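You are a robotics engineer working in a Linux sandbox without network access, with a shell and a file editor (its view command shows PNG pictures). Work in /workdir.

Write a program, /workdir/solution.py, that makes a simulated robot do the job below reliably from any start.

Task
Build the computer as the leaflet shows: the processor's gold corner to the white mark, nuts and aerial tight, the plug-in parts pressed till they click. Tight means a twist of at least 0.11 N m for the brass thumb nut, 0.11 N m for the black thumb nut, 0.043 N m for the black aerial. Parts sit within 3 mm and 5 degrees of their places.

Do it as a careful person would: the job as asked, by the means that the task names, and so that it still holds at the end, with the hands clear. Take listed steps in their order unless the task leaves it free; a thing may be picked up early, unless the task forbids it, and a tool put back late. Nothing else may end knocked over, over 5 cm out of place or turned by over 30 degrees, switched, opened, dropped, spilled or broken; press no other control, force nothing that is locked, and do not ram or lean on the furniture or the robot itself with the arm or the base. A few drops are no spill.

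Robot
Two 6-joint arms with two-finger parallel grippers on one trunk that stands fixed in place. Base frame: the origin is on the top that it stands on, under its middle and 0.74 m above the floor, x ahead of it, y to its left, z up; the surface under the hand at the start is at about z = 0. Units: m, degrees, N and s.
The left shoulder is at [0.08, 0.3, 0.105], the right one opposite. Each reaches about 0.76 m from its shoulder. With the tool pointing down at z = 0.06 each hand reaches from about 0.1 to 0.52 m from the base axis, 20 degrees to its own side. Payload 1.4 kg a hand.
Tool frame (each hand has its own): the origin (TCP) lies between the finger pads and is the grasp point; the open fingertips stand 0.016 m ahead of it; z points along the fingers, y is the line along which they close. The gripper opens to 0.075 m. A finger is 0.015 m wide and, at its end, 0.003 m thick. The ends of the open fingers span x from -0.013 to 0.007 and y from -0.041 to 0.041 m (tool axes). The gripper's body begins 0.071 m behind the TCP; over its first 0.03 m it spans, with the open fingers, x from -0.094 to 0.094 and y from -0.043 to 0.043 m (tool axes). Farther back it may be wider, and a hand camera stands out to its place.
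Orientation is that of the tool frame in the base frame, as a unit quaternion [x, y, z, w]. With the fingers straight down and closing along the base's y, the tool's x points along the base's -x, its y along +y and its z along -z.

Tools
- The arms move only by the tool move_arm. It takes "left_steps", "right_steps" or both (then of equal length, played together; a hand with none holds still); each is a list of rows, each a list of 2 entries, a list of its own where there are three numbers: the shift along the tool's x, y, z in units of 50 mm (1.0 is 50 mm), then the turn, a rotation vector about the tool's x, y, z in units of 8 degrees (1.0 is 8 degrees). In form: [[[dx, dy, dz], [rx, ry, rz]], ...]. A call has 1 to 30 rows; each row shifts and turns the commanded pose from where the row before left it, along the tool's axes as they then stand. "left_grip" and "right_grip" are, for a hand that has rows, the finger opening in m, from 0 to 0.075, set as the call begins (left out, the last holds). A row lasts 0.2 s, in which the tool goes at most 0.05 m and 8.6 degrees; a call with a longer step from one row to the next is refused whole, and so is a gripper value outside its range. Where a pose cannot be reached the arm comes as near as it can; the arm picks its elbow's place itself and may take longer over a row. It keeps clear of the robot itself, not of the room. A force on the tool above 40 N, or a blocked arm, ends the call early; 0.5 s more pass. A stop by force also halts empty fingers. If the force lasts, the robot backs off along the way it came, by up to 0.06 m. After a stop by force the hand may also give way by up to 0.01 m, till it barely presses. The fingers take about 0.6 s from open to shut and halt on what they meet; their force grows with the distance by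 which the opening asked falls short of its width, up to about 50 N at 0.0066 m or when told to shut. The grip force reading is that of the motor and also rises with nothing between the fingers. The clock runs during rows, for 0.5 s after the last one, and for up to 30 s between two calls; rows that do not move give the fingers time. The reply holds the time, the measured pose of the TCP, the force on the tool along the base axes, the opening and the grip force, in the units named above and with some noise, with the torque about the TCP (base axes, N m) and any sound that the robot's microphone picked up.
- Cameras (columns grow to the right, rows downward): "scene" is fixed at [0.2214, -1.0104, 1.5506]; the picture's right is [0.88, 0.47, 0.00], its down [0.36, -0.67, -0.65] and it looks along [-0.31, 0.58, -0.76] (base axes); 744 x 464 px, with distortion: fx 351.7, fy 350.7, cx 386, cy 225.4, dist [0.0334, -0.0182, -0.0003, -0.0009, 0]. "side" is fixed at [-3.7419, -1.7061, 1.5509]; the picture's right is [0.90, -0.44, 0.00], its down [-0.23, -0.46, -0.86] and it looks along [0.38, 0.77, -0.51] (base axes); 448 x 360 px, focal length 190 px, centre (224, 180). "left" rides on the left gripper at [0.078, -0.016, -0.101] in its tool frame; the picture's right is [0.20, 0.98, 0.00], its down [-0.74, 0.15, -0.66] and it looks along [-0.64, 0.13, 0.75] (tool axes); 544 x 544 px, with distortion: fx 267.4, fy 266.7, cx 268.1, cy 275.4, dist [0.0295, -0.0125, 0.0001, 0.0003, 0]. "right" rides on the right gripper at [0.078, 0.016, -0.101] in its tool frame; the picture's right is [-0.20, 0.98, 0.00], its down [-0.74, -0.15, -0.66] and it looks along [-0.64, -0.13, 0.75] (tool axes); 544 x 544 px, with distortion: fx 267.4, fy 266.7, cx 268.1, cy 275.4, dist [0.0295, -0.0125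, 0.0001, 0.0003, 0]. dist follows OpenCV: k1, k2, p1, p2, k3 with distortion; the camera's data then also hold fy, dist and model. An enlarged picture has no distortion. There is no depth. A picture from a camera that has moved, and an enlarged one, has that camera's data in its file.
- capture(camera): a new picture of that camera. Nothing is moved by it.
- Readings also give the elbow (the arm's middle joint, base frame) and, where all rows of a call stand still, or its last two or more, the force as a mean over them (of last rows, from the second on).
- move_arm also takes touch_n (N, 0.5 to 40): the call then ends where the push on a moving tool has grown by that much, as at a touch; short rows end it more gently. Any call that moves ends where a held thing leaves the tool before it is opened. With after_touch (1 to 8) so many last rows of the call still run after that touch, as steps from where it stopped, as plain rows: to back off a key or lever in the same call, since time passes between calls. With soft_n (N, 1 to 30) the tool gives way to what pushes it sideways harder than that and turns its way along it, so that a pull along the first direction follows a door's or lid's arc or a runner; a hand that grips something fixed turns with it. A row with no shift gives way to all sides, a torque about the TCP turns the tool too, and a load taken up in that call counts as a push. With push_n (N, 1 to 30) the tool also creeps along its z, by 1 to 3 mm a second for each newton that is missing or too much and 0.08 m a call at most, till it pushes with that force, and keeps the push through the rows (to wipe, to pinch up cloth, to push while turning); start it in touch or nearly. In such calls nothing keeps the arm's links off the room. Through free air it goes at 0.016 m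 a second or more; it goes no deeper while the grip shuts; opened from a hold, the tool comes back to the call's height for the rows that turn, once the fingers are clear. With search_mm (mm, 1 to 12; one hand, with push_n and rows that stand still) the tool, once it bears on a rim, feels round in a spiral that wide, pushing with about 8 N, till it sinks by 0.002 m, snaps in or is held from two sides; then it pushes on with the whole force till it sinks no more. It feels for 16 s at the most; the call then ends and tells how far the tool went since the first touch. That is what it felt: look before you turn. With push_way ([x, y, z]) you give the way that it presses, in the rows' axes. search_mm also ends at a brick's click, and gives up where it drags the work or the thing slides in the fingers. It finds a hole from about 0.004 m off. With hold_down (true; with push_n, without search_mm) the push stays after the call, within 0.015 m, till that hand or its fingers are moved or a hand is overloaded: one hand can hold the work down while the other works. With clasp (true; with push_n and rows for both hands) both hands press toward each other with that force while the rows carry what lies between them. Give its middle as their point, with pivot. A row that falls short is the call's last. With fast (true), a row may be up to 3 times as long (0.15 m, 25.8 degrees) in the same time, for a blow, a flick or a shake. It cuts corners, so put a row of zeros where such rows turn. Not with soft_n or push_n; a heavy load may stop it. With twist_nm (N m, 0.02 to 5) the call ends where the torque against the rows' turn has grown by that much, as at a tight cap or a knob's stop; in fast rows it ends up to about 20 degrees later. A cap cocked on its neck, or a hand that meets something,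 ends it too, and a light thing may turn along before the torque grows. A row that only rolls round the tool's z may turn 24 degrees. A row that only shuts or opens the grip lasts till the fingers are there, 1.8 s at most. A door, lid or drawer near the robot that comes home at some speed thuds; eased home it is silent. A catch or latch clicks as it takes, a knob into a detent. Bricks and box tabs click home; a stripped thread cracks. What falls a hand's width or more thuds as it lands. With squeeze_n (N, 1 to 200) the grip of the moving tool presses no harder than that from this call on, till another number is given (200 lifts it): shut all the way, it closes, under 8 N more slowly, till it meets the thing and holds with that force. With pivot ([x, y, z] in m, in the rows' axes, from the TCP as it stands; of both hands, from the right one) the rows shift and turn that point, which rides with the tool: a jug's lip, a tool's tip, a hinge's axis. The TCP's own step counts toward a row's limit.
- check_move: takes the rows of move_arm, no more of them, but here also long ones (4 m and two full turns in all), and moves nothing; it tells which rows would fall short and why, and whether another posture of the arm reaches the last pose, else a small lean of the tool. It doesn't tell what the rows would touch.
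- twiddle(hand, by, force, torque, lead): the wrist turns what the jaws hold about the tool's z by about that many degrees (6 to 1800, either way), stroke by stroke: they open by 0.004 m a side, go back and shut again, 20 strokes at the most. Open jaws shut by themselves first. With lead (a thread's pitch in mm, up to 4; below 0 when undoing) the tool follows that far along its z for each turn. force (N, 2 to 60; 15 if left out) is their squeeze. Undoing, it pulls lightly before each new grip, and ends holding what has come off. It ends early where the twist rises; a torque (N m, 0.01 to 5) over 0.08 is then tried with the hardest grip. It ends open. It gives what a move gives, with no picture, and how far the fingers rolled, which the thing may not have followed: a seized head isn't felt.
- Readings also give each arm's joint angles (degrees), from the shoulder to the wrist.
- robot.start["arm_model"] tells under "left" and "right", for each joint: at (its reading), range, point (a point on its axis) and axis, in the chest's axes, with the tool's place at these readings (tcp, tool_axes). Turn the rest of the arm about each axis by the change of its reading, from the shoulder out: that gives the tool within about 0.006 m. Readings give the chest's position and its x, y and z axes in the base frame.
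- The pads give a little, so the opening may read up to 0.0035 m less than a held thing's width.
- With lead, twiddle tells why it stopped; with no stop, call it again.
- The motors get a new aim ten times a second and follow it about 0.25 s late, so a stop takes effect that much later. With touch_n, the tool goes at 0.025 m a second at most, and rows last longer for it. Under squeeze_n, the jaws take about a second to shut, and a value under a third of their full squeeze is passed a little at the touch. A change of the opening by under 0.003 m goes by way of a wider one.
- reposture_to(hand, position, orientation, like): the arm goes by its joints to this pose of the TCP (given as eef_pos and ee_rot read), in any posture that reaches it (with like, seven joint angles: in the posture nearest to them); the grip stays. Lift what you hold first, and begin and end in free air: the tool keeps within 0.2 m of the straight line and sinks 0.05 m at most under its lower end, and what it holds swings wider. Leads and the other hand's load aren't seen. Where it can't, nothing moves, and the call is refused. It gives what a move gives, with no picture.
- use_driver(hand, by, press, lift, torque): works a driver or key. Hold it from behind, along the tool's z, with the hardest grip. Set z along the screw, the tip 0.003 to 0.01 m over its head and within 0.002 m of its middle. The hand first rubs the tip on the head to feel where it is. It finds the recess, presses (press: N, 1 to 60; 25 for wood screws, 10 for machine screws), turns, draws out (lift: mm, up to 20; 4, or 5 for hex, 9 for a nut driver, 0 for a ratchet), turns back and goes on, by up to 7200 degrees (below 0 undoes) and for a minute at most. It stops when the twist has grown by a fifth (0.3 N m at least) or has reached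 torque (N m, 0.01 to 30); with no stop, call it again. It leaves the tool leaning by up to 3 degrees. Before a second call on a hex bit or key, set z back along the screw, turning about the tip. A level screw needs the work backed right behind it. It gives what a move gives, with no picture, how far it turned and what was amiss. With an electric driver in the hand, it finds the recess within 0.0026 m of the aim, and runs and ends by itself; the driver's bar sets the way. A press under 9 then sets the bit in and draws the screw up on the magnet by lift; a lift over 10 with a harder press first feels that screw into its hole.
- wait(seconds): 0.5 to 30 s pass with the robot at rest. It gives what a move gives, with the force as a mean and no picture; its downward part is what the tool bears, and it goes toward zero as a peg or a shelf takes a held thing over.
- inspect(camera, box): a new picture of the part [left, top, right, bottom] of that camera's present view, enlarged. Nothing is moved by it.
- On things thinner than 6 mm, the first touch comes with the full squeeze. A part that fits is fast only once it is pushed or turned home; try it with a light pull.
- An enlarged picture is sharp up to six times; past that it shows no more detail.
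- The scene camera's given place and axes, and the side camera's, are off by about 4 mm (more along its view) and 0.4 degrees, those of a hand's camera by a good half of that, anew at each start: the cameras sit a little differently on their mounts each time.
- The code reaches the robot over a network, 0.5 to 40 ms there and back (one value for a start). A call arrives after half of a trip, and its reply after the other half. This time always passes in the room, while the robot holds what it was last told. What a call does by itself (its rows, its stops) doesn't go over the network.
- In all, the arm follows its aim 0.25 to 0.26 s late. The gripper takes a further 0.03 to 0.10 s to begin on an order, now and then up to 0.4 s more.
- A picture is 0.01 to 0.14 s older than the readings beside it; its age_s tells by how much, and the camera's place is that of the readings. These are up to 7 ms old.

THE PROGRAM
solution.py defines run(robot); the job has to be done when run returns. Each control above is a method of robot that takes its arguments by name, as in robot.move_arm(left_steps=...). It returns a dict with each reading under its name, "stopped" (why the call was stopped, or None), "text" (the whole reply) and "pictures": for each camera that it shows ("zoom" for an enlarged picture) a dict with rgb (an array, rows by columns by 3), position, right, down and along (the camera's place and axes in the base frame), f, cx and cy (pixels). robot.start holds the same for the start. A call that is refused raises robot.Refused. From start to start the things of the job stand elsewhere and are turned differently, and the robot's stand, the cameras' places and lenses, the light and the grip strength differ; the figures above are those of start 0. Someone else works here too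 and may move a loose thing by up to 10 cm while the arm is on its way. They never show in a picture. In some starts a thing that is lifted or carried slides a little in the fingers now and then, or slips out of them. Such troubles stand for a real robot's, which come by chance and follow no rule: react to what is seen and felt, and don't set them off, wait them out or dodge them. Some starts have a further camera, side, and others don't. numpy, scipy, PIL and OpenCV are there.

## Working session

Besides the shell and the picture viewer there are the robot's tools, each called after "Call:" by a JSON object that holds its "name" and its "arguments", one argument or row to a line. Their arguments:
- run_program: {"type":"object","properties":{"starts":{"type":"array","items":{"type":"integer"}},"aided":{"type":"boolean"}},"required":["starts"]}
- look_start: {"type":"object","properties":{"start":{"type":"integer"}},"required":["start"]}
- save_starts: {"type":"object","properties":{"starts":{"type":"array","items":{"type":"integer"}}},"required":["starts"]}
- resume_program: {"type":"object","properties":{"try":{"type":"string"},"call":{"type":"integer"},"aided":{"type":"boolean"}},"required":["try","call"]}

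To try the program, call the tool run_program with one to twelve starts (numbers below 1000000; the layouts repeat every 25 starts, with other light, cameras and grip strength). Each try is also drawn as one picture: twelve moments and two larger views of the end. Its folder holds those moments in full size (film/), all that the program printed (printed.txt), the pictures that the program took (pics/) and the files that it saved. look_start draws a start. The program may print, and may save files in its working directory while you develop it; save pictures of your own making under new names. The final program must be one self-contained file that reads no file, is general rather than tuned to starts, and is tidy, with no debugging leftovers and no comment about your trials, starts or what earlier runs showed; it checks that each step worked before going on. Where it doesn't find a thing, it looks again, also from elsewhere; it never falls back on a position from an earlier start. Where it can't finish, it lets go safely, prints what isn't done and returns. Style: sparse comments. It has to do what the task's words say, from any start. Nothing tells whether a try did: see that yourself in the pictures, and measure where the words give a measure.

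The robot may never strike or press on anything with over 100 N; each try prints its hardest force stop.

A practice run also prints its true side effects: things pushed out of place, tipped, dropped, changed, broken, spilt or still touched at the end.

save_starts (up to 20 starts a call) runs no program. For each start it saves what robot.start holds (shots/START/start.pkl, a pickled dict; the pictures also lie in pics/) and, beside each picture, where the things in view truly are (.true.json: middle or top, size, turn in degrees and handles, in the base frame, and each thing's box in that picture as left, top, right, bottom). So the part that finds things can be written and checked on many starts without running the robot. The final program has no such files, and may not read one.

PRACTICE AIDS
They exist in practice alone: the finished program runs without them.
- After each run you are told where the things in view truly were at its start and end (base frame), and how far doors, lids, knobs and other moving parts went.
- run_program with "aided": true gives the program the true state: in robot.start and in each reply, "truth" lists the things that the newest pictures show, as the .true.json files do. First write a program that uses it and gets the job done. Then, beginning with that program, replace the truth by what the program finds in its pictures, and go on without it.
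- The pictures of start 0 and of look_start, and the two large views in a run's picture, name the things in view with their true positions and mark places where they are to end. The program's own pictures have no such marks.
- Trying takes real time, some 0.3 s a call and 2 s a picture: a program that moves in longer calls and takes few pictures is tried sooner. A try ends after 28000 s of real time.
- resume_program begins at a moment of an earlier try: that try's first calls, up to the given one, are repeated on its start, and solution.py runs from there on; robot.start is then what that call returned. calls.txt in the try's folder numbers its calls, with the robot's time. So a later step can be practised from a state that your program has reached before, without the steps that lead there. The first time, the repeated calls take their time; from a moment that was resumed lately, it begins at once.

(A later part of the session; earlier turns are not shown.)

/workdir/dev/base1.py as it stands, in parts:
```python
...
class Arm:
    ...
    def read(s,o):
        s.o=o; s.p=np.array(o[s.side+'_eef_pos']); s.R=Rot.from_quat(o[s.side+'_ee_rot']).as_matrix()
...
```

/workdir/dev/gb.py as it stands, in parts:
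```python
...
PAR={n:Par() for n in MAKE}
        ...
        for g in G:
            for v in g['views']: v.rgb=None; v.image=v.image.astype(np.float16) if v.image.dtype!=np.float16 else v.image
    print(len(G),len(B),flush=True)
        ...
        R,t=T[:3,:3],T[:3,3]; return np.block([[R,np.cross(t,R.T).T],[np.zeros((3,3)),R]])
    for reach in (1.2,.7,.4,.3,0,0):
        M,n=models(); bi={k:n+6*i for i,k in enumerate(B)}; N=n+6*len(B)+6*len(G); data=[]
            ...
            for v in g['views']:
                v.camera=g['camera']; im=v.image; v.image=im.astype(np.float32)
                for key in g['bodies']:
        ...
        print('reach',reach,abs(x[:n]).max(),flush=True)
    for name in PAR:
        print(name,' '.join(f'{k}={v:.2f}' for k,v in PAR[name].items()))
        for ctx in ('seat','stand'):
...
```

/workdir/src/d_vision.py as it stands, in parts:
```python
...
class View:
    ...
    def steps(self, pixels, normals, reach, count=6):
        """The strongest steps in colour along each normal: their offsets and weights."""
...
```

```bash
cd /workdir && cat dev/u.py dev/logger.py dev/build.py dev/x_drop.py dev/lg dev/ed.py py; dmesg 2>/dev/null | tail -3; free -m
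```

```text
import pickle,cv2,numpy as np,glob
def load(run):
    L=pickle.load(open(glob.glob(f'/workdir/runs/{run}*/log.pkl')[0],'rb'))
    for e in L:
        if 'png' in e: e['cam']['rgb']=cv2.imdecode(e['png'],1)[...,::-1].copy()
    return L
def show(ims,out='a',cols=3,labels=None,scale=1,gamma=1):
    h=max(i.shape[0] for i in ims);w=max(i.shape[1] for i in ims);cols=min(cols,len(ims))
    W=np.zeros((h*((len(ims)+cols-1)//cols),w*cols,3),np.uint8)
    for k,i in enumerate(ims):
        i=np.ascontiguousarray(i).copy()
        if i.ndim==2: i=np.dstack([i]*3).copy()
        if gamma!=1: i=(255*(i/255.)**gamma).astype(np.uint8)
        if labels is not None: cv2.putText(i,str(labels[k]),(3,14),0,0.5,(255,255,0),1)
        W[h*(k//cols):h*(k//cols)+i.shape[0],w*(k%cols):w*(k%cols)+i.shape[1]]=i
    if scale!=1: W=cv2.resize(W,None,fx=scale,fy=scale,interpolation=cv2.INTER_AREA if scale<1 else cv2.INTER_CUBIC)
    cv2.imwrite(f'/workdir/tmp/{out}.png',W[...,::-1])
for _f in sorted(glob.glob('/workdir/src/[a-y]_*.py')): exec(compile(open(_f).read(),_f,'exec'))
np.set_printoptions(suppress=True,linewidth=200,precision=3)
def camT(c): return pose(c['position'],Rotation.from_matrix(np.array([c['right'],c['down'],c['along']]).T).as_matrix())
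def V(e): return View(e['cam'],camT(e['cam']))
def draw(v,items,k=1,gamma=.8,crop=None):
    im=cv2.resize((255*(v.rgb/255.)**gamma).astype(np.uint8),None,fx=k,fy=k,interpolation=cv2.INTER_CUBIC)
    for n,(s,p) in enumerate(items):
        pts,_=v.outline(s,p,[Thing('',it[0],local=it[1]) for m,it in enumerate(items) if m!=n])
        for x,y in (v.project(apply(p,pts))+.5)*k-.5:
            cv2.circle(im,(int(x*16),int(y*16)),10,[(255,0,0),(255,0,255),(0,255,0),(255,255,0),(0,255,255)][n%5],-1,cv2.LINE_AA,4)
    return im
def rectify(v,place,z,x0,x1,y0,y1,k=6,grid=10,axes='xy',gamma=.7):
    a,b=np.meshgrid(np.arange(x0,x1,1/k),np.arange(y1,y0,-1/k))
    P={'xy':np.dstack([a,b,z+0*a]),'xz':np.dstack([a,z+0*a,b]),'yz':np.dstack([z+0*a,a,b])}[axes]
    px=v.project(apply(place,P*MM)).astype(np.float32)
    im=cv2.remap((255*(v.rgb/255.)**gamma).astype(np.uint8),px,None,cv2.INTER_CUBIC); o=im.copy()
    for x in range(int(np.ceil(x0/grid)*grid),int(x1),grid): cv2.line(o,(int((x-x0)*k),0),(int((x-x0)*k),9999),(255,255,0),1)
    for y in range(int(np.ceil(y0/grid)*grid),int(y1),grid): cv2.line(o,(0,int((y1-y)*k)),(9999,int((y1-y)*k)),(255,255,0),1)
    im=cv2.addWeighted(im,.7,o,.3,0)
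    for x in range(int(np.ceil(x0/grid)*grid),int(x1),grid): cv2.putText(im,str(x),(int((x-x0)*k)+1,im.shape[0]-3),0,.4,(255,0,0),1)
    for y in range(int(np.ceil(y0/grid)*grid),int(y1),grid): cv2.putText(im,str(y),(1,int((y1-y)*k)-2),0,.4,(255,0,0),1)
    return im
def truth(e,name,n=0):
    t=[t for t in e['truth'] if t['name']==name][n]
    return at(t['centre'][0]*1000,t['centre'][1]*1000,t['foot_top_z'][0]*1000,t['yaw']+90)
def tw(t): return np.r_[t[:3]/MM,t[3:]/DEG].round(2)
def tri(obs):
    A=np.zeros((3,3));b=np.zeros(3);rs=[]
    for v,place,px in obs:
        c=inv(place)@v.camera; r=unit(c[:3,:3]@np.r_[(np.array(px)-v.centre)/v.focal,1]); M=np.eye(3)-np.outer(r,r);A+=M;b+=M@c[:3,3];rs.append((M,c[:3,3]))
    p=np.linalg.solve(A,b); return (p/MM).round(1),np.round([np.linalg.norm(M@(p-c))/MM for M,c in rs],1)
def visible(v,shape,place,others=()):
    eye=(inv(place)@v.camera)[:3,3]; points=shape.edges(eye)
    keep=np.flatnonzero(v.shows(v.project(apply(place,points))))
    keep=keep[~shape.hides(eye,points[keep],-0.04*MM)]
    for other,op in others:
        into=inv(op)@place; keep=keep[~other.hides(apply(into,eye),apply(into,points[keep]),0.4*MM)]
    return keep,eye
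def bundle(make,par,groups,fixed=(),reaches=(2,1.2,.8,.5,.3,0,0),sig=2.0,arg=False,quiet=False):
    """groups: dicts with views, place, anchor, prior, others(optional, relative to place)"""
    names=[k for k in par if k not in fixed]; p0=dict(par); n=len(names)
    for reach in reaches:
        cache={}
        def shapes(v):
            key=getattr(v,'arg',None) if arg else None
            if key not in cache:
                mk=(lambda p:make(p,key)) if arg else make
                cache[key]=(mk(par),[mk({**par,k:par[k]+1e-5}) for k in names])
            return cache[key]
        data=[]
        for g in groups:
            parts=[]
            for v in g['views']:
                S,D=shapes(v)
                keep,eye=visible(v,S,g['place'],g.get('others',()))
                if len(keep)<3: continue
                pts=S.edges(eye)[keep]; px,nr=v.normals(g['place'],pts,S.tangents[keep])
                depth=np.median(apply(inv(v.camera)@g['place'],pts)[:,2]); span=float(np.clip(reach*MM*v.focal[0]/depth,2.5,60))
                J=v.jacobian(g['place'],pts,nr)
                G=np.array([((d.edges(eye)[keep]-pts)/1e-5*J[:,:3]).sum(1) for d in D]).T
                parts.append((*v.steps(px,nr,int(span)+2),J,G,np.full(len(pts),span/2)))
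            data.append([np.concatenate(x) for x in zip(*parts)])
        dp=np.zeros(n); tws=[np.zeros(6) for g in groups]
        for shrink in .85**np.arange(8):
            H=np.eye(n)/sig**2; b=np.array([p0[k]-par[k] for k in names])/sig**2; st=[]
            for g,(off,w,J,G,wd),t in zip(groups,data,tws):
                aim,tr=match(off,w,J@t+G@dp,np.maximum(wd*shrink,.8)); g['share']=np.mean(tr>.4); g['rms']=np.sqrt(np.sum(tr*(aim-J@t-G@dp)**2)/tr.sum()); tr=tr/1.5**2
                A=(J.T*tr)@J+g['prior']; g['info']=A; a=J.T@(tr*aim)+g['prior']@twist_between(g['place'],g['anchor']); B=(J.T*tr)@G
                Ai=np.linalg.inv(A); H+=(G.T*tr)@G-B.T@Ai@B; b+=G.T@(tr*aim)-B.T@Ai@a; st.append((Ai,a,B))
            dp=np.linalg.solve(H,b); tws=[Ai@(a-B@dp) for Ai,a,B in st]
        for k,d in zip(names,dp): par[k]+=d
        for g,t in zip(groups,tws): g['place']=nudged(g['place'],t)
    sd=np.sqrt(np.diag(np.linalg.inv(H)))
    if not quiet:
        print(', '.join(f'{k}={par[k]:.2f}'+(f'(±{s:.1f})' if s>.15 else '') for k,s in zip(names,sd)))
        print('share',np.round([g['share'] for g in groups],2)[:30],'rms',np.round(np.mean([g['rms'] for g in groups]),2))
    return par
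NOM={s:pose([.0782,-k*.0162,-.1003],Rotation.from_matrix(np.array([[k*.2028,.9792,0],[-.7385,k*.1527,-.6566],[-.643,k*.1336,.7542]]).T).as_matrix()) for s,k in (('left',1),('right',-1))}
def loadv(run):
    L=load(run); M=dict(NOM)
    for side in M:
        es=[e for e in L if e['tag']=='finger' and e['side']==side]
        if es: M[side]=inv(fit_edges([View(es[3]['cam'],np.eye(4))],finger_shape(es[3]['opening']),inv(NOM[side]),spread(2,2,2,.25,.25,.25),7).place)
    for e in L:
        e['v']=V(e); e['mount']=M[e['side']]; e['v'].mask_hand(M[e['side']],e['opening'])
    return L
def find(L,name,n=0):
    out={}
    for e in L:
        for t in e['truth']:
            if t['name']==name: out[tuple(t['centre'])]=at(t['centre'][0]*1000,t['centre'][1]*1000,t['foot_top_z'][0]*1000,t['yaw']+90)
    return list(out.values())[n] if n is not None else list(out.values())
def pairs(L,tag):
    es=[e for e in L if e['tag']==tag]
    return [(a,b) for a,b in zip(es[::2],es[1::2])]
def stream(path):
    out=[]
    with open(path,'rb') as f:
        while True:
            try: out.append(pickle.load(f))
            except EOFError: return out
def rundir(run): return sorted(glob.glob(f'/workdir/runs/{run}'))[-1]
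def calls(run): return stream(rundir(run)+'/calls.pkl')
def kept(run): return stream(rundir(run)+'/keep.pkl')
def loadc(run):
    L=loadv(run); obs=[o for o in pickle.load(open('/workdir/tmp/obs.pkl','rb')) if o['run']==run]
    s=pickle.load(open(f"/workdir/shots/{run.split('start')[1]}/start.pkl",'rb'))
    for side in NOM:
        cal=Calibration(Chain(s['arm_model'][side],np.array([0,0,.105])))
        for o in obs:
            if o['side']==side: cal.add(o['tag'],o['P']@at(z=3*(o['tag']=='frame')),spread(1,1,1,.1,.1,.3),cal.chain.inverse(o['tool']),o['mount']@o['rel'],o['info'])
        for e in L:
            if e['side']==side: e['tool']=cal.tool(cal.chain.inverse(pose(e['p'],e['R']))); e['v'].camera=e['tool']@e['mount']; e['cal']=cal
    return L
def groups_for(tag,name,S,runs=(1,4,20),n=0,off=np.eye(4),prior=(2,2,1.5,.25,.25,2)):
    G=[]
    for r in runs:
        L=loadc(f'008_start{r}')
        for a,b in pairs(L,tag):
            P=min(find(L,name,None),key=lambda P:np.linalg.norm(b['v'].project(P[:3,3])-272))@off
            f=fit_edges([b['v']],S,P,spread(*prior),4)
            G.append(dict(views=[b['v']],place=f.place,anchor=P,prior=spread(*prior)))
    return G
class FakeRobot:
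    def __init__(s,n=1): s.start=pickle.load(open(f'/workdir/shots/{n}/start.pkl','rb'))
def layout(n):
    import json
    out={}
    for t in {(t['name'],tuple(t['centre'])):t for f in glob.glob(f'/workdir/shots/{n}/pics/000_*.true.json') for t in json.load(open(f))['things'] if 'centre' in t and 'foot_top_z' in t}.values():
        out.setdefault(t['name'],[]).append(at(t['centre'][0]*1000,t['centre'][1]*1000,t['foot_top_z'][0]*1000,t['yaw']+90))
    return out
def picmap(run):
    fs=sorted((int(p.split('/')[-1].split('_')[0]),p) for p in glob.glob(rundir(run)+'/pics/*.png'))
    ks=[c[0] for c in calls(run) if c[1] in ('capture','inspect') and 'pictures' in c[3]]
    return dict(zip(ks[::-1],[p for n,p in fs][::-1]))
def views(run, only=None):
    d=rundir(run); C={c[0]:c for c in calls(run)}; out=[]
    pics=picmap(run)
    ks=[k for k in kept(run) if k['tag']=='view']; off=0
    for k in ks:
        if only is not None and k['call'] not in only: continue
        o=C[k['call']][3]; p=dict(list(o['pictures'].values())[0]); p['rgb']=cv2.imread(pics[k['call']+off])[...,::-1]
        v=View(p,k['camera']); v.mask_hand(k['mount'],k['opening']); v.__dict__.update({a:b for a,b in k.items() if a!='camera'}); v.truth=o.get('truth'); out.append(v)
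    return out
def tp(t): return tw(np.r_[t[:3, 3], rotvec(t)])
class Replay:
    class Refused(Exception): pass
    def __init__(s,run):
        s.C=calls(run); s.k=0; s.pics=picmap(run); s.start=s.fill(0); s.truth={}
        for c in s.C:
            for t in c[3].get('truth') or []: s.truth.setdefault(t['name'],{})[tuple(np.round(t['centre'][:2],2))]=at(t['centre'][0]*1000,t['centre'][1]*1000,t['foot_top_z'][0]*1000,t['yaw']+90)
    def fill(s,k):
        o=s.C[k][3]
        for n,p in o.get('pictures',{}).items():
            f=s.pics.get(k); p['rgb']=cv2.imread(f)[...,::-1] if f else np.zeros((544,544,3),np.uint8)
        return o
    def __getattr__(s,name):
        def call(**kw):
            if name=='check_move': return {'text':''}
            if name in('capture','inspect'):
                s.k+=1
                while s.C[s.k][1] not in ('capture','inspect'): s.k+=1
            else:
                while s.k+1<len(s.C) and s.C[s.k+1][1] not in ('capture','inspect'): s.k+=1
                if s.C[s.k][1] in ('capture','inspect'): raise EOFError
            return s.fill(s.k)
        return call
def note(*a): print(*[np.round(x, 2).tolist() if isinstance(x, (np.ndarray, float)) else x for x in a])

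SHAPES={t.name:t.shape for t in Scene(FakeRobot()).things}
def overlay(v,names=None,k=1):
    its=[(SHAPES[n],p) for n,p,h in v.things if p is not None and n in SHAPES and n!='robot' and (names is None or n in names)]
    return draw(v,its,k)[::-1,::-1]
def peek(run,cs=None,last=6,names=None,raw=False,out='a',cols=3,scale=1,gamma=.8):
    ks=[k['call'] for k in kept(run) if k['tag']=='view']; vs=views(run,cs or ks[-last:])
    after={k['view']:k for k in kept(run) if k['tag']=='after'}
    for v in vs:
        if v.call in after: v.things=after[v.call]['things']; v.camera=after[v.call]['camera']
    show([(255*(v.rgb[::-1,::-1]/255.)**gamma).astype(np.uint8) if raw else overlay(v,names) for v in vs],labels=[v.call for v in vs],out=out,cols=cols,scale=scale)
def track(run,side):
    C=calls(run); s=C[0][3]; ch=Chain(s['arm_model'][side],np.array(s['chest position']))
    rd=lambda o:pose(o[side+'_eef_pos'],Rotation.from_quat(o[side+'_ee_rot']).as_matrix())
    T=rd(s); out=[]
    for n,name,kw,o in C[1:]:
        if side+'_steps' in kw and name=='move_arm':
            for a,b in kw[side+'_steps']: T=T@pose(np.array(a)*.05,rot(np.array(b)*8*DEG))
            q0=np.array(o[side+'_joint angles'])[MOVING_JOINTS]*DEG
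            out.append((n,ch.inverse(T,q0)/DEG,ch.inverse(rd(o),q0)/DEG,q0/DEG,o))
    return ch,out
def staged(n,cls=None):
    job=(cls or Job)(FakeRobot(n)); L=layout(n)
    def P(name,k=0,z=None):
        p=L[name][k].copy()
        if z is not None: p[2,3]=z*MM
        return p
    for t,name in ((job.frame,'computer frame'),(job.board,'main board'),(job.processor,'processor'),(job.sink,'heat sink'),(job.fan,'cooling fan'),(job.supply,'power supply')):
        if name in L: t.put(P(name,0,t.height))
    for ts,name in ((job.brass,'brass thumb nut'),(job.black,'black thumb nut')):
        for k,t in enumerate(ts):
            if k<len(L.get(name,[])): t.put(P(name,k))
    job.frame.put(at(350,0,6.5))
    m=max(L['memory stick'],key=lambda p:p[1,3]); job.stand.put(m@at(0,-66,-8))
    return job
def aviews(run,cs):
    vs=views(run,cs); after={k['view']:k for k in kept(run) if k['tag']=='after'}
    for v in vs:
        v.before=v.things; v.camera0=v.camera
        if v.call in after: v.things=after[v.call]['things']; v.camera=after[v.call]['camera']
    return vs
def placeof(v,name,k=None):
    c=[(h,p) for n,p,h in v.things if n==name and p is not None]
    return max(c,key=lambda c:c[0])[1] if k is None else c[k][1]
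def crop(v,point,half=45,size=400,items=(),gamma=.7):
    import copy
    c=v.project(point); k=size/(2*half); w=copy.copy(v)
    M=np.array([[k,0,-k*(c[0]-half)],[0,k,-k*(c[1]-half)]])
    w.rgb=cv2.warpAffine(v.rgb,M,(size,size),flags=cv2.INTER_CUBIC); w.clear=cv2.warpAffine(v.clear,M,(size,size),flags=0)
    w.focal=v.focal*k; w.centre=v.centre*k+M[:,2]
    return draw(w,list(items),1,gamma)[::-1,::-1]
def tagged(run,step,tag):
    import re
    out=[];on=False
    for l in open(rundir(run)+'/log.txt'):
        if '=====' in l: on=step in l
        m=re.match(r'\[(\d+)\] '+tag,l)
        if on and m: out.append(int(m.group(1)))
    return out
def runs(pat): return [d.split('/')[-1] for d in sorted(glob.glob('/workdir/runs/'+pat))]


import pickle as _pickle, time as _time, traceback as _tb, base64 as _b64
_LOGF = [None]; _CALL = [0]; _LAST = [None]; _TIME = [0]
def note(*a):
    if _LOGF[0] is None: _LOGF[0] = open('log.txt', 'a')
    print(f'[{_CALL[0]}]', *['(' + ' '.join(f'{y:g}' for y in np.round(x, 2) + 0.0) + ')' if isinstance(x, np.ndarray) else round(float(x), 2) if isinstance(x, (float, np.floating)) else x for x in a], file=_LOGF[0], flush=True)
def keep(tag, **k):
    with open('keep.pkl', 'ab') as f: _pickle.dump(dict(tag=tag, call=_CALL[0], **k), f)
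def tw(t): return np.r_[t[:3] / MM, t[3:] / DEG].round(2)
def tp(t): return tw(np.r_[t[:3, 3], rotvec(t)])
def _things(arm): return [(t.name, t.place, t.base is arm) for t in arm.things]
def _flush():
    if _LAST[0]:
        call, v = _LAST[0]; keep('after', view=call, camera=v.camera, things=_things(v.arm)); _LAST[0] = None
class _Proxy:
    def __init__(s, robot):
        s._r = robot; s.start = robot.start; s.Refused = robot.Refused; s._f = open('calls.pkl', 'wb'); s._put('start', {}, robot.start)
    def _put(s, name, kw, o):
        o = dict(o); s.last = o
        if 'pictures' in o: o['pictures'] = {k: {a: b for a, b in v.items() if a != 'rgb'} for k, v in o['pictures'].items()}
        _pickle.dump((_CALL[0], name, kw, o), s._f); s._f.flush()
    def __getattr__(s, name):
        def call(**kw):
            _flush(); _CALL[0] += 1
            try: o = getattr(s._r, name)(**kw)
            except s.Refused as e:
                note('REFUSED', name, str(e)); s._put(name, kw, {'refused': str(e)}); raise
            s._put(name, kw, o); _TIME[0] = o.get('t', _TIME[0])
            extra = [l for l in o['text'].split('\n') if l and not l.startswith(('t:', 'left_', 'right_', 'chest', 'left joints', 'right joints', 'stops so far', 'stopped in'))]
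            if name not in ('capture', 'inspect', 'check_move') and (extra or o.get('stopped')): note('>>', name, o.get('t'), o.get('stopped'), ' | '.join(extra))
            return o
        return call
_look = Arm.look
def _look2(self, *a, **k):
    v = _look(self, *a, **k)
    keep('view', side=self.side, camera=v.camera, mount=self.mount, opening=self.opening, joints=self.joints, shift=self.shift, things=_things(self))
    _LAST[0] = _CALL[0], v
    return v
Arm.look = _look2
def truth(job, part, tag=''):
    c = [t for t in job.left.robot.last.get('truth') or [] if all(w in t['name'] for w in part.name.split())]
    if c:
        t = min(c, key=lambda t: np.linalg.norm(t['centre'][:2] - part.place[:2, 3]))
        note('TRUE', tag, np.array(t['centre']) / MM, 'yaw', t['yaw'], 'tilt', t.get('tilt'), np.array(t['foot_top_z']) / MM, {k: v for k, v in t.items() if k not in ('name', 'centre', 'yaw', 'tilt', 'foot_top_z', 'box', 'size')} or '')
_steps = Job.steps
def _steps2(job):
    out = _steps(job)
    only = _ONLY.get(round(float(job.left.robot.start['pictures']['scene']['position'][0]), 4), _ONLY.get(None)) if isinstance(_ONLY, dict) else _ONLY
    for n in only or []:
        if n.startswith('x_'): globals()[n](job)
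    only = [n for n in only or [] if not n.startswith('x_')]
    return [m for n in only for m in out if n.replace('_', ' ') in m[0]] if only else out
Job.steps = _steps2
_run = run
def run(robot):
    t0 = _time.process_time(); p = _Proxy(robot)
    try: _run(p)
    except Exception: note(_tb.format_exc()); print(_tb.format_exc()[-200:])
    note('===== end', _TIME[0]); _flush()
"""build.py [--from RUN:stepname] [--x file] step step ..."""
import sys,glob,pickle,base64,copy
a=sys.argv[1:]; state=None; extra=''
def stream(path):
    out=[]
    with open(path,'rb') as f:
        while True:
            try: out.append(pickle.load(f))
            except EOFError: return out
while a and a[0].startswith('--'):
    if a[0]=='--x': extra=open(a[1]).read()
    else:
        run,name=a[1].split(':'); d=sorted(glob.glob(f'/workdir/runs/{run}'))[-1]
        state=[k for k in stream(d+'/keep.pkl') if k['tag']=='state' and k['name'].startswith(name)][0]['state']
        st=stream(d+'/calls.pkl')[0][3]
        if st['t']>0:
            line=[l for l in open(d+'/solution.py') if l.startswith('_STATE =')][0]; st=pickle.loads(base64.b64decode(line.split("'")[1]))['start']
        state['start']=st; print('resume',d.split('/')[-1],'call',state['call'])
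    a=a[2:]
s=''.join(open(f).read() for f in sorted(glob.glob('/workdir/src/[a-y]_*.py')))+open('/workdir/dev/logger.py').read()+extra
if a and '=' in a[0]:
    a={(tuple(pickle.load(open(f'/workdir/shots/{n}/start.pkl','rb'))['pictures']['scene']['position'])[0] if n else None):x.split('=')[1].split(',') for x in a for n in x.split('=')[0].split(',')}
    a={(round(float(k),4) if k else k):v for k,v in a.items()}
s+=f"\n_ONLY = {a!r}\n_STATE = "+(f"_pickle.loads(_b64.b64decode({base64.b64encode(pickle.dumps(state)).decode()!r}))" if state else 'None')+'\n'
open('/workdir/solution.py','w').write(s); compile(s,'s','exec')


def _seed(job): return int(abs(job.left.robot.start['pictures']['scene']['position'][0]) * 1e4)
def x_probe(job, bearing):
    import re
    arm = job.right; R = job.right.robot._r
    arm.travel(arm.polar(220, bearing, 120), grip=30)
    for lean in (-44, -36, -28, -20, -10, 0, 20, 45):
        for twist in range(-120, 121, 20):
            ok = lambda q: q is not None and arm.chain.margin(q) > 0.5
            rs = [r for r in range(200, 49, -6) if ok(arm.chain.inverse(arm.polar(r, bearing, 14.5, lean, twist)))]
            if len(rs) < 3: continue
            poses = [arm.chain.forward(arm.command)] + [arm.polar(r, bearing, 14.5, lean, twist) for r in rs]
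            rows = [[(step[:3] / 0.05).round(6).tolist(), (step[3:] / DEG / 8).round(6).tolist()] for step in [twist_between(a, b) for a, b in zip(poses, poses[1:])]]
            keep('self', bearing=bearing, lean=lean, twist=twist, out=[(rs, R.check_move(right_steps=rows)['text'])])
def drop_on_way(job, arm, part, fraction):
    send = arm.send
    def cut(stations, **k):
        del arm.send
        path = arm.between([arm.command, *stations], 30)
        arm.send(path[:max(2, int(len(path) * fraction))], rest=0)
        note('DROP', part.name, tp(part.place)); keep('drop', name=part.name, place=part.place)
        part.base = part.local = None
        arm.grip(arm.opening / MM + 8, squeeze_n=200)
        raise Trouble(f"the {part.name} slipped out of the fingers")
    arm.send = cut
def x_drop(job):
    rng = np.random.default_rng(_seed(job))
    job.survey()
    steps = {s[0]: s[1:6] for s in _steps(job)}
    job.perform(*steps['main board'])
    group = [('first memory stick', 'first disk', 'aerial'), ('network card', 'boot stick', 'first memory stick'), ('second disk', 'network card', 'aerial'), ('first disk', 'boot stick', 'aerial', 'second memory stick')][_seed(job) % 4]
    for name in (*group, 'brass nut B', 'far black nut', *rng.choice(['processor', 'heat sink', 'fan'], 2, replace=False)):
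        arm, part, handling, base, seats = steps[name]
        note('=====', name, _TIME[0])
        try:
            goal = job.pick(arm, part, dataclasses.replace(handling, leans=handling.leans[1:2]) if handling.turns else handling, [] if handling.turns else [base.place @ s for s in seats])
        except Trouble as t:
            note('SKIP', str(t)); job.let_go(arm, part, handling); continue
        if handling.turns:
            part.local = part.local @ at(yaw=yaw_of(inv(part.local))); goal = base.place @ seats[0] @ at(yaw=60)
        drop_on_way(job, arm, part, rng.uniform(0.1, 0.75))
        with contextlib.suppress(Trouble):
            arm.travel(raised(goal @ inv(part.local), handling.rise + 16))
        point = arm.place[:3, 3] * [1, 1, 0]
        for twist, lean in ((0, 0), (0, 25), (70, 5), (-70, 5)):
            with contextlib.suppress(Trouble):
                arm.travel(arm.viewpoint(point, 250, arm.bearing(point) + twist, lean), grip=75)
                arm.look(); note('dropview')
    raise SystemError
#!/bin/bash
# lg RUN [from-pattern] : log without settle lines
sed -n "/===== ${2:-}/,\$p" /workdir/runs/$1/log.txt | grep -v '  settle' | awk '{k=$1 $2; if (($2=="held"||$2=="base") && seen[k]++) next; print}' | cut -c1-${W:-220}
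import glob
def sub(a,b,count=1):
    hits=[f for f in glob.glob('/workdir/src/*.py') if a in open(f).read()]
    assert len(hits)==1,(hits,a)
    s=open(hits[0]).read(); assert count==0 or s.count(a)==count,(s.count(a),a)
    open(hits[0],'w').write(s.replace(a,b))
def method(name,new,indent='    '):
    import re
    for f in glob.glob('/workdir/src/*.py'):
        s=open(f).read(); m=re.search(rf'^{indent}def {name}\(.*?(?=^\n+{indent}?\S|^\n+\S|\Z)' if indent=='' else rf'^    def {name}\(.*?(?=^\n+(    )?\S|\Z)',s,re.S|re.M) if indent else re.search(rf'^def {name}\(.*?(?=^\n+\S|\Z)',s,re.S|re.M)
        if m:
            new=new.strip('\n')
            open(f,'w').write(s[:m.start()]+new+'\n'+s[m.end():] if new else s[:m.start()-1]+s[m.end():]); return
    raise KeyError(name)
#!/bin/bash
# run stdin with dev utils loaded
cd /workdir/dev; (echo "from u import *"; cat) > /workdir/dev/_tmp$$.py; python /workdir/dev/_tmp$$.py "$@"; rm /workdir/dev/_tmp$$.py
               total        used        free      shared  buff/cache   available
Mem:            3984         367        3274          13         574        3617
Swap:              0           0           0
```

```bash
cd /workdir && python dev/build.py && python - <<'E'
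s=open('dev/gb.py').read()
s=s.replace("for v in g['views']: v.rgb=None; v.image=v.image.astype(np.float16) if v.image.dtype!=np.float16 else v.image","for v in g['views']: v.image=None")
s=s.replace("im=v.image; v.image=im.astype(np.float32)","im=None; v.image=cv2.GaussianBlur(v.rgb.astype(np.float32),(0,0),.7)")
s=s.replace("for reach in (1.2,.7,.4,.3,0,0):","for reach in (1.2,.7,.4,.3,0):")
a,b=s.split("    for name in PAR:\n")
b=''.join('    '+l+'\n' for l in ("    for name in PAR:\n"+b).split('\n') if l.strip())
open('dev/gb.py','w').write(a+b+"        sys.stdout.flush()\n")
E
cd dev && (OMP_NUM_THREADS=1 nohup python gb.py > ../tmp/gb.txt 2>&1 &) ; sleep 1; echo started
```

```text
started
```

```bash
cd /workdir && grep -h "tighten\|TRUE\|=====" runs/022_start44/log.txt | sed -n '/brass nut A/,/processor/p;/far black/,/power/p;/aerial/,$p' | cut -c1-200
```

```text
[112] ===== brass nut A 156.6
[134] TRUE  (273 130 42) yaw -34.0 tilt 1 (34 50) 
[146] TRUE  (273 132 31) yaw -33.0 tilt 0 (24 39) 
[177] TRUE 2319 (273 132 27) yaw -65.0 tilt 0 (20 35) 
[187] tighten (0.06 0.05) (0.14 0.21 0.24 0.29 0.29 0.31 0.39 0.37) 18.5
[192] TRUE  (273 132 27) yaw -90.0 tilt 0 (20 35) 
[192] ===== brass nut B 316.1
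[215] TRUE  (428 -25 44) yaw 135.0 tilt 1 (37 52) 
[226] TRUE  (427 -22 31) yaw 133.0 tilt 0 (24 39) 
[269] TRUE 2358 (427 -22 27) yaw 105.0 tilt 0 (20 35) 
[282] tighten (0.01 0.04) (0.17 0.26 0.27 0.27 0.28 0.21 0.13 0.21 0.37 0.37 0.38) 18.4
[287] TRUE  (427 -22 27) yaw 80.0 tilt 0 (20 35) 
[287] ===== processor 491.9
[410] ===== far black nut 624.2
[432] TRUE  (392 80 84) yaw -100.0 tilt 1 (76 92) 
[444] TRUE  (393 83 73) yaw -99.0 tilt 0 (65 80) 
[493] TRUE 2270 (393 83 68) yaw -168.0 tilt 0 (61 76) 
[501] tighten (0.01 0.06) (0.03 0.14 0.13 0.07 -0.01 0.01) 19.6
[506] TRUE 2461 (393 83 68) yaw 14.0 tilt 0 (61 76) 
[525] tighten (0.02 0.02) (0.21 0.18 0.22 0.16 0.19 0.22 0.26 0.24 0.27 0.28 0.26 0.23 0.2 0.26 0.32 0.3 0.39) 18.4
[526] TRUE tight (393 83 68) yaw -38.0 tilt 0 (60 76) 
[540] TRUE  (393 83 68) yaw -157.0 tilt 0 (61 76) 
[540] ===== near black nut 849.4
[562] TRUE  (307 82 86) yaw 86.0 tilt 1 (78 94) 
[574] TRUE  (307 83 73) yaw 86.0 tilt 0 (65 80) 
[608] TRUE 2276 (307 83 69) yaw 85.0 tilt 0 (61 76) 
[638] tighten (0.02 0.05) (0.08 0.19 0.17 0.05 0.16 0.14 0.09 0.19 0.19 0.17 0.2 0.19 0.18 0.19 0.19 0.21 0.26 0.24 0.22 0.26 0.26 0.24 0.3 0.32 0.29 0.31 0.3 0.38) 19.7
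[643] TRUE  (307 83 68) yaw -23.0 tilt 0 (61 76) 
[643] ===== tightening the far black nut 1026.1
[662] TRUE 178 (393 83 68) yaw -158.0 tilt 0 (61 76) 
[670] tighten (0.05 0.04) (0.16 0.27 0.29 0.35 0.34 0.33) 18.4
[675] TRUE  (393 83 68) yaw -174.0 tilt 0 (61 76) 
[675] ===== power supply 1067.4
[1042] ===== aerial 1462.6
[1065] TRUE  (422 51 108) yaw -41.0 tilt 1 (58 158) 
[1077] TRUE  (422 53 101) yaw -40.0 tilt 0 (51 151) 
[1109] TRUE 1171 (422 53 98) yaw -40.0 tilt 0 (48 148) 
[1115] tighten (0.04 0.04) (0.2 0.13 0.16 0.18) 8.7
[1120] TRUE  (422 53 98) yaw -40.0 tilt 0 (48 148) 
[1122] ===== end 1588.5
```

```bash
cd /workdir && cat > dev/sm <<'E'
#!/usr/bin/env python
"""sm PATTERN : one line per run"""
import sys,glob,re
for d in sorted(glob.glob(f'/workdir/runs/{sys.argv[1]}'),key=lambda d:int(d.split('start')[1])):
    L=open(d+'/log.txt').read().split('\n'); steps=[]
    for l in L:
        if '=====' in l: steps.append([l.split('===== ')[1].rsplit(' ',1),[]])
        elif steps: steps[-1][1].append(l)
    out=[]; y0={}
    for ((name,t),ls),nx in zip(steps,steps[1:]):
        s=''.join(w[:3] for w in name.replace('tightening the','T').split()[-3:] if w not in('nut','stick')) ; tx='\n'.join(ls); f=''
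        for k,c in (('MISSED','m'),('RETRY','R'),('SLID','S'),('] find','f'),('] fetch','F'),('DOUBT','D'),('COLOUR','C'),('slipped','!'),('force','')):
            if k in tx and c: f+=c*tx.count(k) if tx.count(k)<3 else c+str(tx.count(k))
        if 'nut' in name or 'aerial' in name:
            ys=[(float(m[0]),float(m[1])) for m in re.findall(r'TRUE[^(]*\(\S+ \S+ (\S+)\) yaw (\S+)',tx)]
            key=name.replace('tightening the ','')
            if ys:
                if key not in y0: y0[key]=next((y for z,y in ys if z<ys[-1][0]+6),0)
                f+=f'<{(y0[key]-ys[-1][1]+30)%360-30:.0f}>'
        if f: out.append(s+':'+f)
    print(d.split('/')[-1],steps[-1][0] if steps else '',' '.join(out))
E
chmod +x dev/sm; dev/sm '022_*'
```

```text
022_start0 ['end', '198.2'] braA:R3
022_start2 ['end', '1701.4'] braA:m<52> braB:RF<54> farbla:<70> neabla:<101> farbla:<87> aer:<0>
022_start11 ['end', '401.6'] maiboa:Rf! braA:<62> braB:R3
022_start26 ['end', '1533.7'] braA:<54> braB:R<54> heasin:F farbla:<69> neabla:<95> farbla:<82> boo:R3Sf8
022_start31 ['end', '1687.0'] braA:<53> braB:F<57> farbla:<84> neabla:<78> farbla:<96> netcar:mm aer:<0>
022_start34 ['end', '982.3'] braA:<54> braB:F<55> farbla:<69> neabla:R3f15!
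022_start38 ['end', '1746.6'] maiboa:m3 braA:<61> braB:ffC<53> farbla:<71> neabla:<102> farbla:<88> secdis:S aer:<-1>
022_start40 ['end', '2209.4'] braA:m3<55> braB:m3F<61> farbla:<61> neabla:m3<99> farbla:<90> fan:f secmem:mm aer:<0>
022_start42 ['end', '1892.1'] braA:m3<56> braB:<55> farbla:<57> neabla:F<102> farbla:<77> powsup:R secmem:m4S aer:<0>
022_start44 ['end', '1588.5'] braA:<57> braB:<53> heasin:F farbla:<58> neabla:<109> farbla:<75> aer:<0>
022_start46 ['end', '1582.8'] braA:<54> braB:<54> farbla:<70> neabla:<106> farbla:<84> aer:<-1>
022_start48 ['end', '1572.7'] braA:<58> braB:<58> pro:R farbla:<60> neabla:<111> farbla:<77> aer:<0>
```

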